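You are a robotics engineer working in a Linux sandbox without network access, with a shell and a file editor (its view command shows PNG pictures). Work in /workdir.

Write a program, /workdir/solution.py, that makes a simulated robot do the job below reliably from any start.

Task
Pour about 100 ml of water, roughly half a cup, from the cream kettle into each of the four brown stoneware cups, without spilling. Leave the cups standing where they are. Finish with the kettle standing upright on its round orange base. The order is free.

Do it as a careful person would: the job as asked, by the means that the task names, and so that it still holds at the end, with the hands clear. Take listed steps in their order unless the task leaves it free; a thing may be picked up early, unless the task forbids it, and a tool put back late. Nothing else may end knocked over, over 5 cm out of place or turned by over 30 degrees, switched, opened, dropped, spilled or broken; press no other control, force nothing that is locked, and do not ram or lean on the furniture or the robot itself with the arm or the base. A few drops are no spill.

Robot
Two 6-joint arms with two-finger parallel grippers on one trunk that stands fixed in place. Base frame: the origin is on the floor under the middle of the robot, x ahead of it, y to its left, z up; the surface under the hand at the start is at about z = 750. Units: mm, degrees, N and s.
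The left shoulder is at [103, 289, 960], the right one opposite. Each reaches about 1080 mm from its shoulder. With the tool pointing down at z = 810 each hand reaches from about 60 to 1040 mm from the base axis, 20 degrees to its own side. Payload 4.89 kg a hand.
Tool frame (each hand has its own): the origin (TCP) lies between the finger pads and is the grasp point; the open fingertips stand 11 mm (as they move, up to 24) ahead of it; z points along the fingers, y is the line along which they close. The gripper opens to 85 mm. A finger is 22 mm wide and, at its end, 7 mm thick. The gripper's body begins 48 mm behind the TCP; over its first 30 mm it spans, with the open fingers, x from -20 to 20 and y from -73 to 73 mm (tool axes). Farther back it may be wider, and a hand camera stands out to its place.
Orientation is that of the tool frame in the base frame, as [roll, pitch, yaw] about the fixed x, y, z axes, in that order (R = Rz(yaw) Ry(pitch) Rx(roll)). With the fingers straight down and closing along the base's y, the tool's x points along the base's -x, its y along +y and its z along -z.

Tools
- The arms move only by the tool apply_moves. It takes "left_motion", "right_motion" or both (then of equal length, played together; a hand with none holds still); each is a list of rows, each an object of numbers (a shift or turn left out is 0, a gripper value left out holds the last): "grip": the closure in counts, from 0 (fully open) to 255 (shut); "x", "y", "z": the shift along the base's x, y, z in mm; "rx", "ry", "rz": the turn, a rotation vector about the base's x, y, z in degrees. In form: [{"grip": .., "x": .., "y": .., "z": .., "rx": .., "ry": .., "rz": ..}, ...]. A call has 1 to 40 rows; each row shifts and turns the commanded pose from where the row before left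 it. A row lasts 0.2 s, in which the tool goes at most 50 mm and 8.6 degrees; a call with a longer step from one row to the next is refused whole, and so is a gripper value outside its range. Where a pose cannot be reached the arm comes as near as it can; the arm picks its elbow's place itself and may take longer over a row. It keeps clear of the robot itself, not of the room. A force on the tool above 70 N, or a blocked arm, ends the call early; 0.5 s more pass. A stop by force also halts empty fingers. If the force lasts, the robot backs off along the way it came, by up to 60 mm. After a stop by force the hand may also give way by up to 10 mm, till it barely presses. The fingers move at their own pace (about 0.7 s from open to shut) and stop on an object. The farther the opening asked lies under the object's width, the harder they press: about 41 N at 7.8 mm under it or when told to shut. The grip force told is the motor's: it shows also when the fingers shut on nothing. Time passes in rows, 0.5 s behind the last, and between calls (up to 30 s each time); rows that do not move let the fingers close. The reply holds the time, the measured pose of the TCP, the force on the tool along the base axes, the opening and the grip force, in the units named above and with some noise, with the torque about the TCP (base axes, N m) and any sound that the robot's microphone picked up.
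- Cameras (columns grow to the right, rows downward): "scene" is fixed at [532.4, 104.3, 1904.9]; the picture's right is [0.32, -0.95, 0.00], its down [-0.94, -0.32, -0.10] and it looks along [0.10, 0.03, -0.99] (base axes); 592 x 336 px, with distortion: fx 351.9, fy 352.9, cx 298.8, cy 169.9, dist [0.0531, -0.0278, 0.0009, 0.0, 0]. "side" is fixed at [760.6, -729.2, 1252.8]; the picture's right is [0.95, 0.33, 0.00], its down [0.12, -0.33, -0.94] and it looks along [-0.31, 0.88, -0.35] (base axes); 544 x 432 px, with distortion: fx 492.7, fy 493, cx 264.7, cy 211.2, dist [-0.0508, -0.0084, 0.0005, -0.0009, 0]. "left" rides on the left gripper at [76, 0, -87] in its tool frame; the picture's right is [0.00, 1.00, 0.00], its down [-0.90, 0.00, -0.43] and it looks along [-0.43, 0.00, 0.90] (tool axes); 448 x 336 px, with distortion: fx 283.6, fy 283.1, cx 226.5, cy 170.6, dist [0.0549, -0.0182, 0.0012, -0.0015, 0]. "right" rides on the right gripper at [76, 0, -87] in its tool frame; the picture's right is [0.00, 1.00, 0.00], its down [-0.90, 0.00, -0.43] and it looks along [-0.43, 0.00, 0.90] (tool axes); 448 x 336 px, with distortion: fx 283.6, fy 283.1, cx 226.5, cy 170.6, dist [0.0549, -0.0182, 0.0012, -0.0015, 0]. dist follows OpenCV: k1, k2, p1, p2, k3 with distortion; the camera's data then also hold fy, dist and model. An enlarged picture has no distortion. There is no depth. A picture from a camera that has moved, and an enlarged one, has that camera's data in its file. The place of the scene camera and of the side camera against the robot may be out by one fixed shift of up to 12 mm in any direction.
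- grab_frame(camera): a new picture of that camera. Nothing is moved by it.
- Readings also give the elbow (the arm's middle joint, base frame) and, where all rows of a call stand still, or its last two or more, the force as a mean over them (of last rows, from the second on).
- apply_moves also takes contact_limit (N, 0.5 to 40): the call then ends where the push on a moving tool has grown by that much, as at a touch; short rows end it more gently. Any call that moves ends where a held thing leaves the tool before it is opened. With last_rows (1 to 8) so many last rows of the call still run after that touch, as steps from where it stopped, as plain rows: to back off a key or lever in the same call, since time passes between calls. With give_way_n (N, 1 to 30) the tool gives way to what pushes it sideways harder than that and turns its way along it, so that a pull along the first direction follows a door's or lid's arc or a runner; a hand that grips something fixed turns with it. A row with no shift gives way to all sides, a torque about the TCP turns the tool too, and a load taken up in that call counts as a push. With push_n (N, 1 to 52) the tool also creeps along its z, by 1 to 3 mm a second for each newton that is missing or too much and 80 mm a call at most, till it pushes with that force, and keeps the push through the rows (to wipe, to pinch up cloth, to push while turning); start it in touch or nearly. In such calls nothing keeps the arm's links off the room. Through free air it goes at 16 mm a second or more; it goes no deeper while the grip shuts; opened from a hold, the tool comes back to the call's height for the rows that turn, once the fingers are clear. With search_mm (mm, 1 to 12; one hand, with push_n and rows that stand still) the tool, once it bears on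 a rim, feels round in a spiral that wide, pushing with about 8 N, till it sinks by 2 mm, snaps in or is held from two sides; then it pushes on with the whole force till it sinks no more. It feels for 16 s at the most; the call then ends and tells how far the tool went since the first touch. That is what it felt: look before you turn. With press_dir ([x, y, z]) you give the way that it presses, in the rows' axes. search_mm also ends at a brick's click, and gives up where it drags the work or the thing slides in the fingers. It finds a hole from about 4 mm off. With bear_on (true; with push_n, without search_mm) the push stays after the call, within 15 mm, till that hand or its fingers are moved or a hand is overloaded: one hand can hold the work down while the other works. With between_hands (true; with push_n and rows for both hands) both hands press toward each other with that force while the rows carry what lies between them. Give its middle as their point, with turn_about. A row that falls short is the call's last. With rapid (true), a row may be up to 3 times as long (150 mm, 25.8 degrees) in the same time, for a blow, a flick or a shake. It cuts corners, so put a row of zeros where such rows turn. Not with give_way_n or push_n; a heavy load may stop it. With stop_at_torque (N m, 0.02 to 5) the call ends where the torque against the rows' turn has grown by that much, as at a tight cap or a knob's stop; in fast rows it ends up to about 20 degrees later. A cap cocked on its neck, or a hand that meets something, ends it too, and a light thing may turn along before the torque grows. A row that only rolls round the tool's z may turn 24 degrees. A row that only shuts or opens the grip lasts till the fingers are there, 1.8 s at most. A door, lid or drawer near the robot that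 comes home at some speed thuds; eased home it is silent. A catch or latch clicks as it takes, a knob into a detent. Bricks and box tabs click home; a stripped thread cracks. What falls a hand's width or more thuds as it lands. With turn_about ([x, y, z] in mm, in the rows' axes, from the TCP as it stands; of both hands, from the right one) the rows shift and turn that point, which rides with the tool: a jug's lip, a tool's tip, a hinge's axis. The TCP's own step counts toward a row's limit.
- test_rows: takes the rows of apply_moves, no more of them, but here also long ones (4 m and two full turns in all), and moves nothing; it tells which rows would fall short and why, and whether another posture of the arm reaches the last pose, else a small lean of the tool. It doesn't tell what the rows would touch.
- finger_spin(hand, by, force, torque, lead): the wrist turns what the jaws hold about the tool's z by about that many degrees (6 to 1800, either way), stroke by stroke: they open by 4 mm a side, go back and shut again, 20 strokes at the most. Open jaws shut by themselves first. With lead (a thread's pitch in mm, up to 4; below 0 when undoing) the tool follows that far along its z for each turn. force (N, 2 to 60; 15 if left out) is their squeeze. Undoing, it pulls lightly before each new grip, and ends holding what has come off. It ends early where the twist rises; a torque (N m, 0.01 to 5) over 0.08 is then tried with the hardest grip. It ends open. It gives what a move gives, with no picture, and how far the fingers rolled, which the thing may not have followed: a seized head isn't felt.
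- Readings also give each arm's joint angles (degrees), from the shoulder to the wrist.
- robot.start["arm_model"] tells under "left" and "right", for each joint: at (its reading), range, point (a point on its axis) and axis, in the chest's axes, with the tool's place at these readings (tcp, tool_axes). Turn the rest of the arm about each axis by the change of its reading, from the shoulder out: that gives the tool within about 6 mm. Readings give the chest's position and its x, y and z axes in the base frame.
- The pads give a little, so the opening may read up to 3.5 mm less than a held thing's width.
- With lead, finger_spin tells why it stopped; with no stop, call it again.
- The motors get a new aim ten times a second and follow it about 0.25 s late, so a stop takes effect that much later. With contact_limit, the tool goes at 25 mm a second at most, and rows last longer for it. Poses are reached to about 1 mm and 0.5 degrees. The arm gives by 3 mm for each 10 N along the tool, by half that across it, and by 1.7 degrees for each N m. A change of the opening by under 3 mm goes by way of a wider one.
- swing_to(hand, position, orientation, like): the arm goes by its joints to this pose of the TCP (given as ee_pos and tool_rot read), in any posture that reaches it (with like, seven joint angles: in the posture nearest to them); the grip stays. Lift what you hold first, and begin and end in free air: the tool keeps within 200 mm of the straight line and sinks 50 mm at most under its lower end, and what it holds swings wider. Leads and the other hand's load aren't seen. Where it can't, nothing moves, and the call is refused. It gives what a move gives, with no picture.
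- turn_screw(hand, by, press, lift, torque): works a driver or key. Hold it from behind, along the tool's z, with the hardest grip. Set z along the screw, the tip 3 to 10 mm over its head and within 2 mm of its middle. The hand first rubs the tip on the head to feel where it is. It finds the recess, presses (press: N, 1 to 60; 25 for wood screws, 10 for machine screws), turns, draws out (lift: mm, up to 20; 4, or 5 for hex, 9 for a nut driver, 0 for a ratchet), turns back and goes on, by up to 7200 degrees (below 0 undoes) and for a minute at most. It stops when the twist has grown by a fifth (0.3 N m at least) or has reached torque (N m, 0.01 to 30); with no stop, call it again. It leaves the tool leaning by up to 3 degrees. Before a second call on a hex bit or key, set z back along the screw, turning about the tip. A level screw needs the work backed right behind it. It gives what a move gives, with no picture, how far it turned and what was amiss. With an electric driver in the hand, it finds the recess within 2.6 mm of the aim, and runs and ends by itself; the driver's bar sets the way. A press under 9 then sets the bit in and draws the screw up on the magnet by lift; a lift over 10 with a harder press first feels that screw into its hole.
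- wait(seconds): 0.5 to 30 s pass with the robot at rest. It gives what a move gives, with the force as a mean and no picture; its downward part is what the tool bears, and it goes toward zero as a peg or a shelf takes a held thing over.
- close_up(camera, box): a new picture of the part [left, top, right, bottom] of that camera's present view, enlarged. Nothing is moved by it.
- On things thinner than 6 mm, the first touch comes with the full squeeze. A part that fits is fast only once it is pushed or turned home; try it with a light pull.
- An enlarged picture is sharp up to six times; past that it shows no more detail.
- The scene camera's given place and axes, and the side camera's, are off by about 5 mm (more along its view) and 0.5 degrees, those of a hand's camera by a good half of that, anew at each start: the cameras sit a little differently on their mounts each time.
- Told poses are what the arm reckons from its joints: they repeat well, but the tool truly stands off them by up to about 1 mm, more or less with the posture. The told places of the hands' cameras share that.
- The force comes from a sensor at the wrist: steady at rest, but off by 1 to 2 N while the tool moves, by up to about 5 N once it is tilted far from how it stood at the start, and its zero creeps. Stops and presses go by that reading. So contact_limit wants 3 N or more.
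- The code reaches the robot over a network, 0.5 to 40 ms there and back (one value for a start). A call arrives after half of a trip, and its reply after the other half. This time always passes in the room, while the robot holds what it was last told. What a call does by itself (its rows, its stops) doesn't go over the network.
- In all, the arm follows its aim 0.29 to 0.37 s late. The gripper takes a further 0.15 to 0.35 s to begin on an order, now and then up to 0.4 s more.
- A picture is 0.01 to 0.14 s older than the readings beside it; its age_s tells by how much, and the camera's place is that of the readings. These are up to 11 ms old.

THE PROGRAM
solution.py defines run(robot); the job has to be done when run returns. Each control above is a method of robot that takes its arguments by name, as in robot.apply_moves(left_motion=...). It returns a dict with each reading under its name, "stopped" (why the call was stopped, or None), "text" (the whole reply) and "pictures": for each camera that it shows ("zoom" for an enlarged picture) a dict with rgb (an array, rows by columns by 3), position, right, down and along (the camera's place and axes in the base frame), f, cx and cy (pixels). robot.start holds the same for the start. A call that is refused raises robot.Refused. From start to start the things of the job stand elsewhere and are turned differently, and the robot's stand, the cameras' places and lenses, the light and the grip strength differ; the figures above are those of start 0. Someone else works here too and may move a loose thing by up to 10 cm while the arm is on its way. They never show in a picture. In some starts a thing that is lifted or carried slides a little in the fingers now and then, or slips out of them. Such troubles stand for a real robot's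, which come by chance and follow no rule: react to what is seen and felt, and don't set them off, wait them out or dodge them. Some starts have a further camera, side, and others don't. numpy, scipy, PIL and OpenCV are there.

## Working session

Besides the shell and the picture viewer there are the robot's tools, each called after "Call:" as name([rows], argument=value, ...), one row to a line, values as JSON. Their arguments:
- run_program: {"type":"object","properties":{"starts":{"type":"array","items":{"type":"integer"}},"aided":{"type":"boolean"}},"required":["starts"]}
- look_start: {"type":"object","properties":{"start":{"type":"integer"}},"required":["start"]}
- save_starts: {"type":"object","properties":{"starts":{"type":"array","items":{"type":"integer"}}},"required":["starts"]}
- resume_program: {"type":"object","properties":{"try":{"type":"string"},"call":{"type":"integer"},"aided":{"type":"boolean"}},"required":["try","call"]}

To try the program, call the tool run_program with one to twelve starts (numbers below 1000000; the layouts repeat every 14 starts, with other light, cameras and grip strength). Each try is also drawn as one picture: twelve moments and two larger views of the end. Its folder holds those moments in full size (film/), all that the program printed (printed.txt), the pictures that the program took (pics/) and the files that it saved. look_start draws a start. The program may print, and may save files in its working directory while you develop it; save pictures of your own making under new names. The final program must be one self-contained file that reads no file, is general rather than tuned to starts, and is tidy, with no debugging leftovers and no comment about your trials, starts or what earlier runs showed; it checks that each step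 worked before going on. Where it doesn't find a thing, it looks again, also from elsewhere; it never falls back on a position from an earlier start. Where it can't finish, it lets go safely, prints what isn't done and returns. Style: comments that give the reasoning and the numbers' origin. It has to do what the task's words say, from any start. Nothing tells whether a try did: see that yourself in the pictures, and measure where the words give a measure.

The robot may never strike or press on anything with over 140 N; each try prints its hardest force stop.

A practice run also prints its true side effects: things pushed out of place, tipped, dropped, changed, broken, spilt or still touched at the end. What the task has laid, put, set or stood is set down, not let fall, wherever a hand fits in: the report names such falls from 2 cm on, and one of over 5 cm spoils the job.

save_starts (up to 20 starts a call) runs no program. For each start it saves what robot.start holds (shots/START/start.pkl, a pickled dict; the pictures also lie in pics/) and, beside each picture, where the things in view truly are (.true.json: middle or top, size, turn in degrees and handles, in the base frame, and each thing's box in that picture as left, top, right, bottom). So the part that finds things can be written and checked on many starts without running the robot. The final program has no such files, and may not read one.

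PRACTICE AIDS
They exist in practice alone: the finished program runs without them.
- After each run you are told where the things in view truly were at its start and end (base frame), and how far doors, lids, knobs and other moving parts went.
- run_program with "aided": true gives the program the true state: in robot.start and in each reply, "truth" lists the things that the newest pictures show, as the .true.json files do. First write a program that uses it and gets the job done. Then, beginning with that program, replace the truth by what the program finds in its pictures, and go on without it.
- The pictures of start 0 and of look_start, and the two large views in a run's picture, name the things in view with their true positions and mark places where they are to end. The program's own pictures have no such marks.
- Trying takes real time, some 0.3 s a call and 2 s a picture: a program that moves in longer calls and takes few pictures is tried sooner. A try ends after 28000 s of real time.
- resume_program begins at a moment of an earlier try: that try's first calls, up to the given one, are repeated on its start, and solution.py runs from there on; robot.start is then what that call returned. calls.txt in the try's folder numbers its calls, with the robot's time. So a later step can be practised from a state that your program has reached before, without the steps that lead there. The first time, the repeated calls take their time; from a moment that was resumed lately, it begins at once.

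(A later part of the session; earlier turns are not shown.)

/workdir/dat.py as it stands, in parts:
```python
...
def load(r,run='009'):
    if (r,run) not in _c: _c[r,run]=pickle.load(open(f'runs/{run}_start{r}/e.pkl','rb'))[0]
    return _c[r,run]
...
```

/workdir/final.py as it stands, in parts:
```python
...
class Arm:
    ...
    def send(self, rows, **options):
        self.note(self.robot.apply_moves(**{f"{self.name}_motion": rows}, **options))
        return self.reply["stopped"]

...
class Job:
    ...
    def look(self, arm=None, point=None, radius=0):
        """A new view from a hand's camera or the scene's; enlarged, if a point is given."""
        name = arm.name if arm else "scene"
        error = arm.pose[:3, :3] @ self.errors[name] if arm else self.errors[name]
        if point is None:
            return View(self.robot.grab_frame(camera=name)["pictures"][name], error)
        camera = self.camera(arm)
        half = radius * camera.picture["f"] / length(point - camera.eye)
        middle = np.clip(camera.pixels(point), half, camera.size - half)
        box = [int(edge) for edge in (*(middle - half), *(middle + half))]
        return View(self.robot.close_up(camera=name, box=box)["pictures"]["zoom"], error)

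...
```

View /workdir/runs/027_start83/film.png

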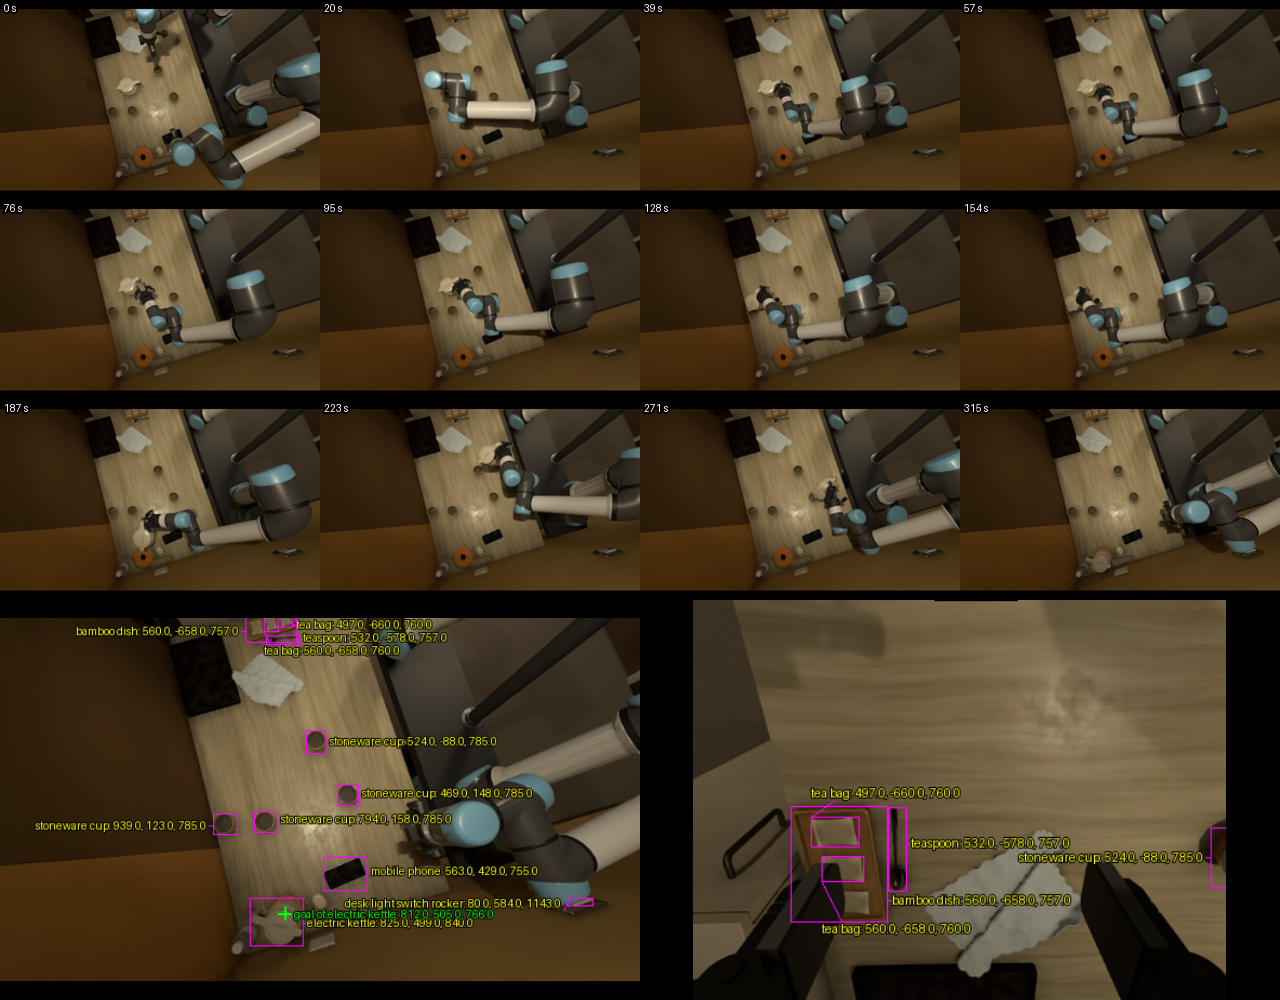

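```bash
cd /workdir && ls runs/027_start83/pics/*.png | xargs -n1 basename | tr '\n' ' '; echo; sed -n 14,62p runs/027_start83/calls.txt | tr '\n' ';' | sed 's/apply_moves/m/g; s/grab_frame/G/g; s/close_up/Z/g'; echo; python - <<'E'
import glob,json,cv2,numpy as np
fs=sorted(glob.glob('runs/027_start83/pics/*_left.png'))[2:10]
ims=[]
for f in fs:
    im=cv2.imread(f); im=(255*(im/255)**.7).astype(np.uint8); im=cv2.resize(im,(336,252)); cv2.putText(im,f[-12:-4],(4,18),0,.6,(0,255,0),1); ims.append(im)
cv2.imwrite('/tmp/a.png',np.vstack([np.hstack(ims[:4]),np.hstack(ims[4:])]))
print(json.load(open(sorted(glob.glob('runs/027_start83/pics/*zoom*.json'))[-1])))
E
```

```text
000_left.png 000_right.png 000_scene.png 000_side.png 006_zoom.png 007_zoom.png 008_zoom.png 009_zoom.png 010_zoom.png 011_zoom.png 012_left.png 014_right.png 018_left.png 022_left.png 029_left.png 030_left.png 041_left.png 045_left.png 052_left.png 053_left.png 065_zoom.png 066_zoom.png 067_zoom.png 068_zoom.png 069_zoom.png 070_zoom.png 074_left.png 078_left.png 085_left.png 087_zoom.png 091_zoom.png 092_left.png 099_left.png 102_zoom.png 106_zoom.png 108_left.png 110_zoom.png 114_left.png 120_left.png 122_zoom.png 123_left.png 126_zoom.png 129_zoom.png 130_left.png 138_left.png 140_zoom.png 141_left.png 143_zoom.png 147_zoom.png 148_left.png 155_left.png 157_zoom.png 158_left.png 161_zoom.png 164_zoom.png 165_left.png 172_left.png 174_zoom.png 175_left.png 178_zoom.png 180_left.png 188_left.png 
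14 20.0 s m;15 20.0 s G;16 22.6 s m;17 26.9 s m;18 26.9 s G;19 30.9 s m;20 32.4 s m;21 34.2 s m;22 35.4 s m;23 36.4 s wait;24 36.4 s G;25 36.6 s G;26 38.8 s m;27 40.6 s m;28 41.8 s m;29 44.3 s m;30 46.1 s m;31 47.0 s m;32 49.8 s m;33 49.8 s G;34 52.5 s m;35 56.7 s m;36 56.7 s G;37 60.8 s m;38 62.2 s m;39 64.1 s m;40 66.0 s m;41 67.0 s wait;42 67.0 s G;43 67.1 s G;44 69.1 s m;45 70.1 s wait;46 71.5 s m;47 74.0 s m;48 75.8 s m;49 76.8 s wait;50 78.2 s m;51 82.1 s m;52 82.1 s Z;53 82.1 s Z;54 82.1 s Z;55 82.1 s Z;56 82.1 s Z;57 82.2 s Z;58 88.4 s m;59 92.0 s m;60 92.0 s G;61 94.7 s m;62 99.0 s m;
{'position': [576.4, 304.1, 989.5], 'right': [-0.8639, 0.5037, 0.0014], 'down': [0.1237, 0.2095, 0.9699], 'along': [0.4882, 0.8381, -0.2432], 'f': 617.5, 'cx': 405.5, 'cy': 366.4, 'age_s': 0.044}
```

View /tmp/a.png

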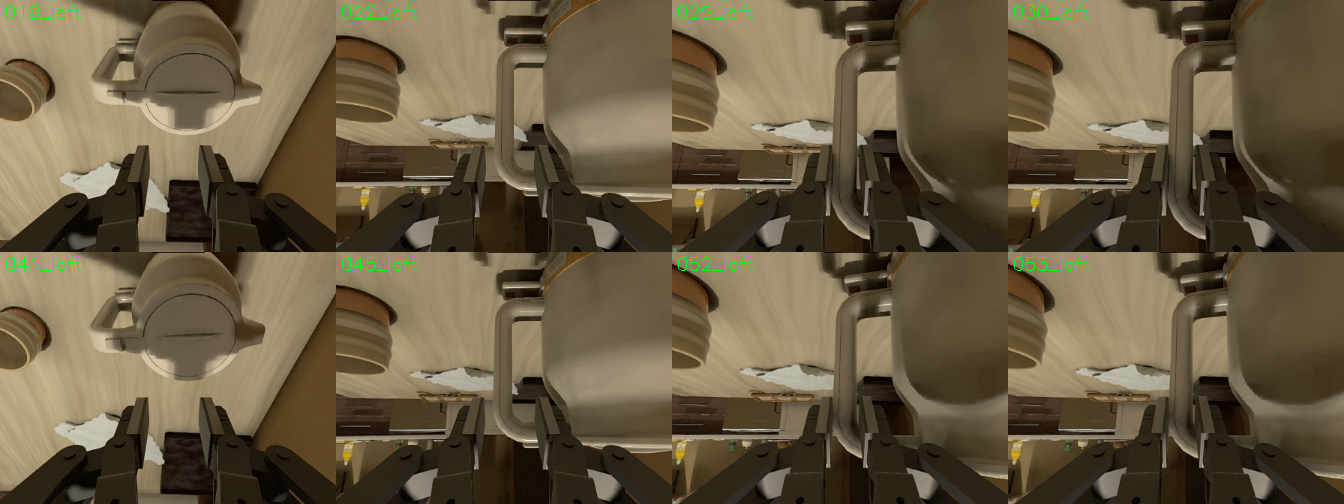

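```bash
cd /workdir && cmp solution.py runs/027_start88/solution.py && echo same && python - <<'E'
import glob,json,cv2,numpy as np
rows=[]
for d in sorted(glob.glob('runs/027_start*')):
    L=[json.load(open(f)) for f in sorted(glob.glob(d+'/pics/*_left.json'))[1:]]
    takes=sum(abs(j['position'][2]-1072)<5 and j['along'][2]<-.5 for j in L); seats=sum(abs(j['position'][2]-1092)<9 and j['along'][2]<-.5 for j in L)
    print(d[5:],'looks down on desk',takes,'on base',seats)
    Z=[(f,json.load(open(f))) for f in sorted(glob.glob(d+'/pics/*_zoom.json'))]; Z=[z for z in Z if z[1]['position'][2]<1100][:-1]
    cups=[]
    for f,j in Z:
        im=cv2.imread(f[:-4]+'png'); h,w=im.shape[:2]
        r=np.array(j['along'])+np.array(j['right'])*(w/2-j['cx'])/j['f']+np.array(j['down'])*(h/2-j['cy'])/j['f']; p=np.array(j['position']); q=p+r*(821-p[2])/r[2]
        cups=[c for c in cups if np.linalg.norm(c[0]-q)>45]+[(q,im)]
    ims=[]
    for q,im in cups:
        h,w=im.shape[:2]; s=int(min(h,w)*.38); im=im[h//2-s:h//2+s,w//2-s:w//2+s][::-1,::-1]; ims.append(cv2.resize((255*(im/255)**.7).astype(np.uint8),(125,125)))
    r=np.hstack(ims); cv2.putText(r,d[-2:],(2,14),0,.5,(0,255,0),1); rows.append(r)
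cv2.imwrite('/tmp/a.png',np.vstack([np.hstack(rows[i:i+3]) for i in range(0,12,3)]))
E
```

```text
same
027_start76 looks down on desk 1 on base 1
027_start77 looks down on desk 3 on base 1
027_start78 looks down on desk 5 on base 1
027_start79 looks down on desk 1 on base 1
027_start80 looks down on desk 2 on base 1
027_start81 looks down on desk 3 on base 1
027_start83 looks down on desk 3 on base 1
027_start84 looks down on desk 1 on base 1
027_start85 looks down on desk 1 on base 1
027_start86 looks down on desk 6 on base 1
027_start87 looks down on desk 1 on base 1
027_start88 looks down on desk 1 on base 1Traceback (most recent call last):
  File "<stdin>", line 17, in <module>
    return _nx.concatenate(arrs, 0, dtype=dtype, casting=casting)
           ~~~~~~~~~~~~~~~^^^^^^^^^^^^^^^^^^^^^^^^^^^^^^^^^^^^^^^
ValueError: all the input array dimensions except for the concatenation axis must match exactly, but along dimension 1, the array at index 0 has size 1500 and the array at index 1 has size 1625
```

View /tmp/a.png

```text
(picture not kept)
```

```bash
cd /workdir && python - <<'E'
import glob,json,cv2,numpy as np
rows=[]
for d in sorted(glob.glob('runs/027_start*')):
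    Z=[(f,json.load(open(f))) for f in sorted(glob.glob(d+'/pics/*_zoom.json'))]; Z=[z for z in Z if z[1]['position'][2]<1100][:-1]
    cups=[]
    for f,j in Z:
        im=cv2.imread(f[:-4]+'png'); h,w=im.shape[:2]
        r=np.array(j['along'])+np.array(j['right'])*(w/2-j['cx'])/j['f']+np.array(j['down'])*(h/2-j['cy'])/j['f']; p=np.array(j['position']); q=p+r*(821-p[2])/r[2]
        cups=[c for c in cups if np.linalg.norm(c[0]-q)>45]+[(q,im,f[-12:-9])]
    if len(cups)!=4: print(d,[(c[0].round(),c[2]) for c in cups])
    ims=[]
    for q,im,_ in cups:
        h,w=im.shape[:2]; s=int(min(h,w)*.38); im=im[h//2-s:h//2+s,w//2-s:w//2+s][::-1,::-1]; ims.append(cv2.resize((255*(im/255)**.7).astype(np.uint8),(110,110)))
    ims+=[np.zeros((110,110,3),np.uint8)]*(5-len(ims))
    r=np.hstack(ims[:5]); cv2.putText(r,d[-2:],(2,14),0,.5,(0,255,0),1); rows.append(r)
cv2.imwrite('/tmp/c.png',np.vstack([np.hstack(rows[i:i+3]) for i in range(0,12,3)]))
E
```

```text
runs/027_start79 [(array([702.,  -8., 821.]), '63_'), (array([779., 113., 821.]), '66_'), (array([779., 165., 821.]), '82_'), (array([602., 166., 821.]), '00_'), (array([576., 299., 821.]), '24_')]
runs/027_start84 [(array([858., 316., 821.]), '60_'), (array([750., 198., 821.]), '79_'), (array([636., 101., 821.]), '82_'), (array([619., 152., 821.]), '98_'), (array([600., 356., 821.]), '16_')]
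runs/027_start86 [(array([996., 124., 821.]), '91_'), (array([823.,  -4., 821.]), '07_'), (array([734., 182., 821.]), '24_'), (array([653.,  61., 821.]), '27_'), (array([652., 109., 821.]), '40_')]
```

View /tmp/c.png

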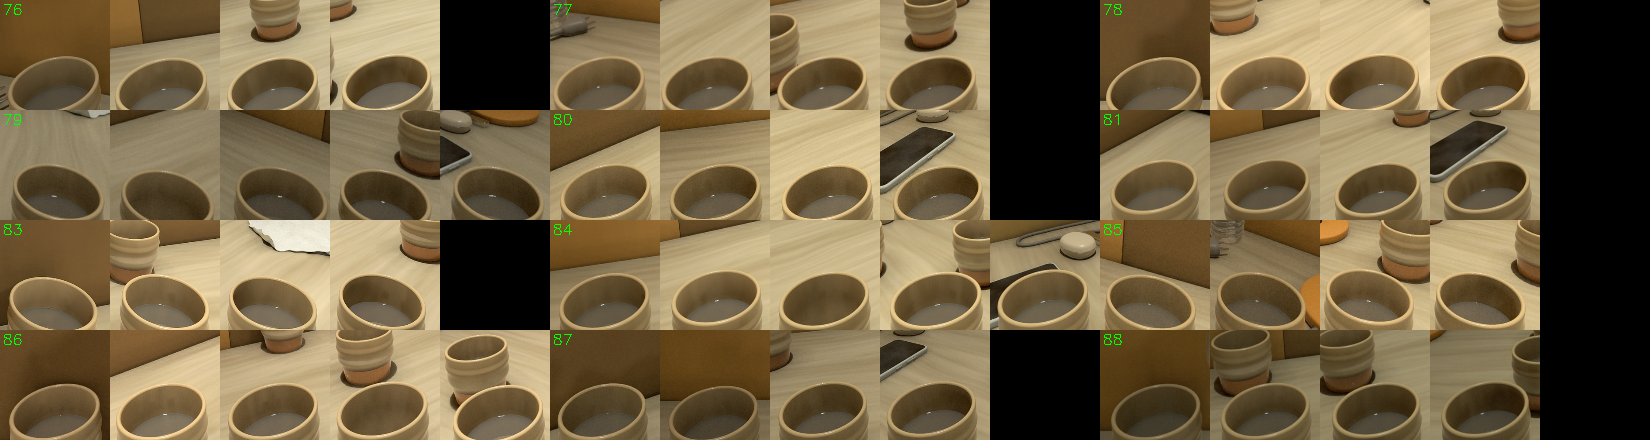

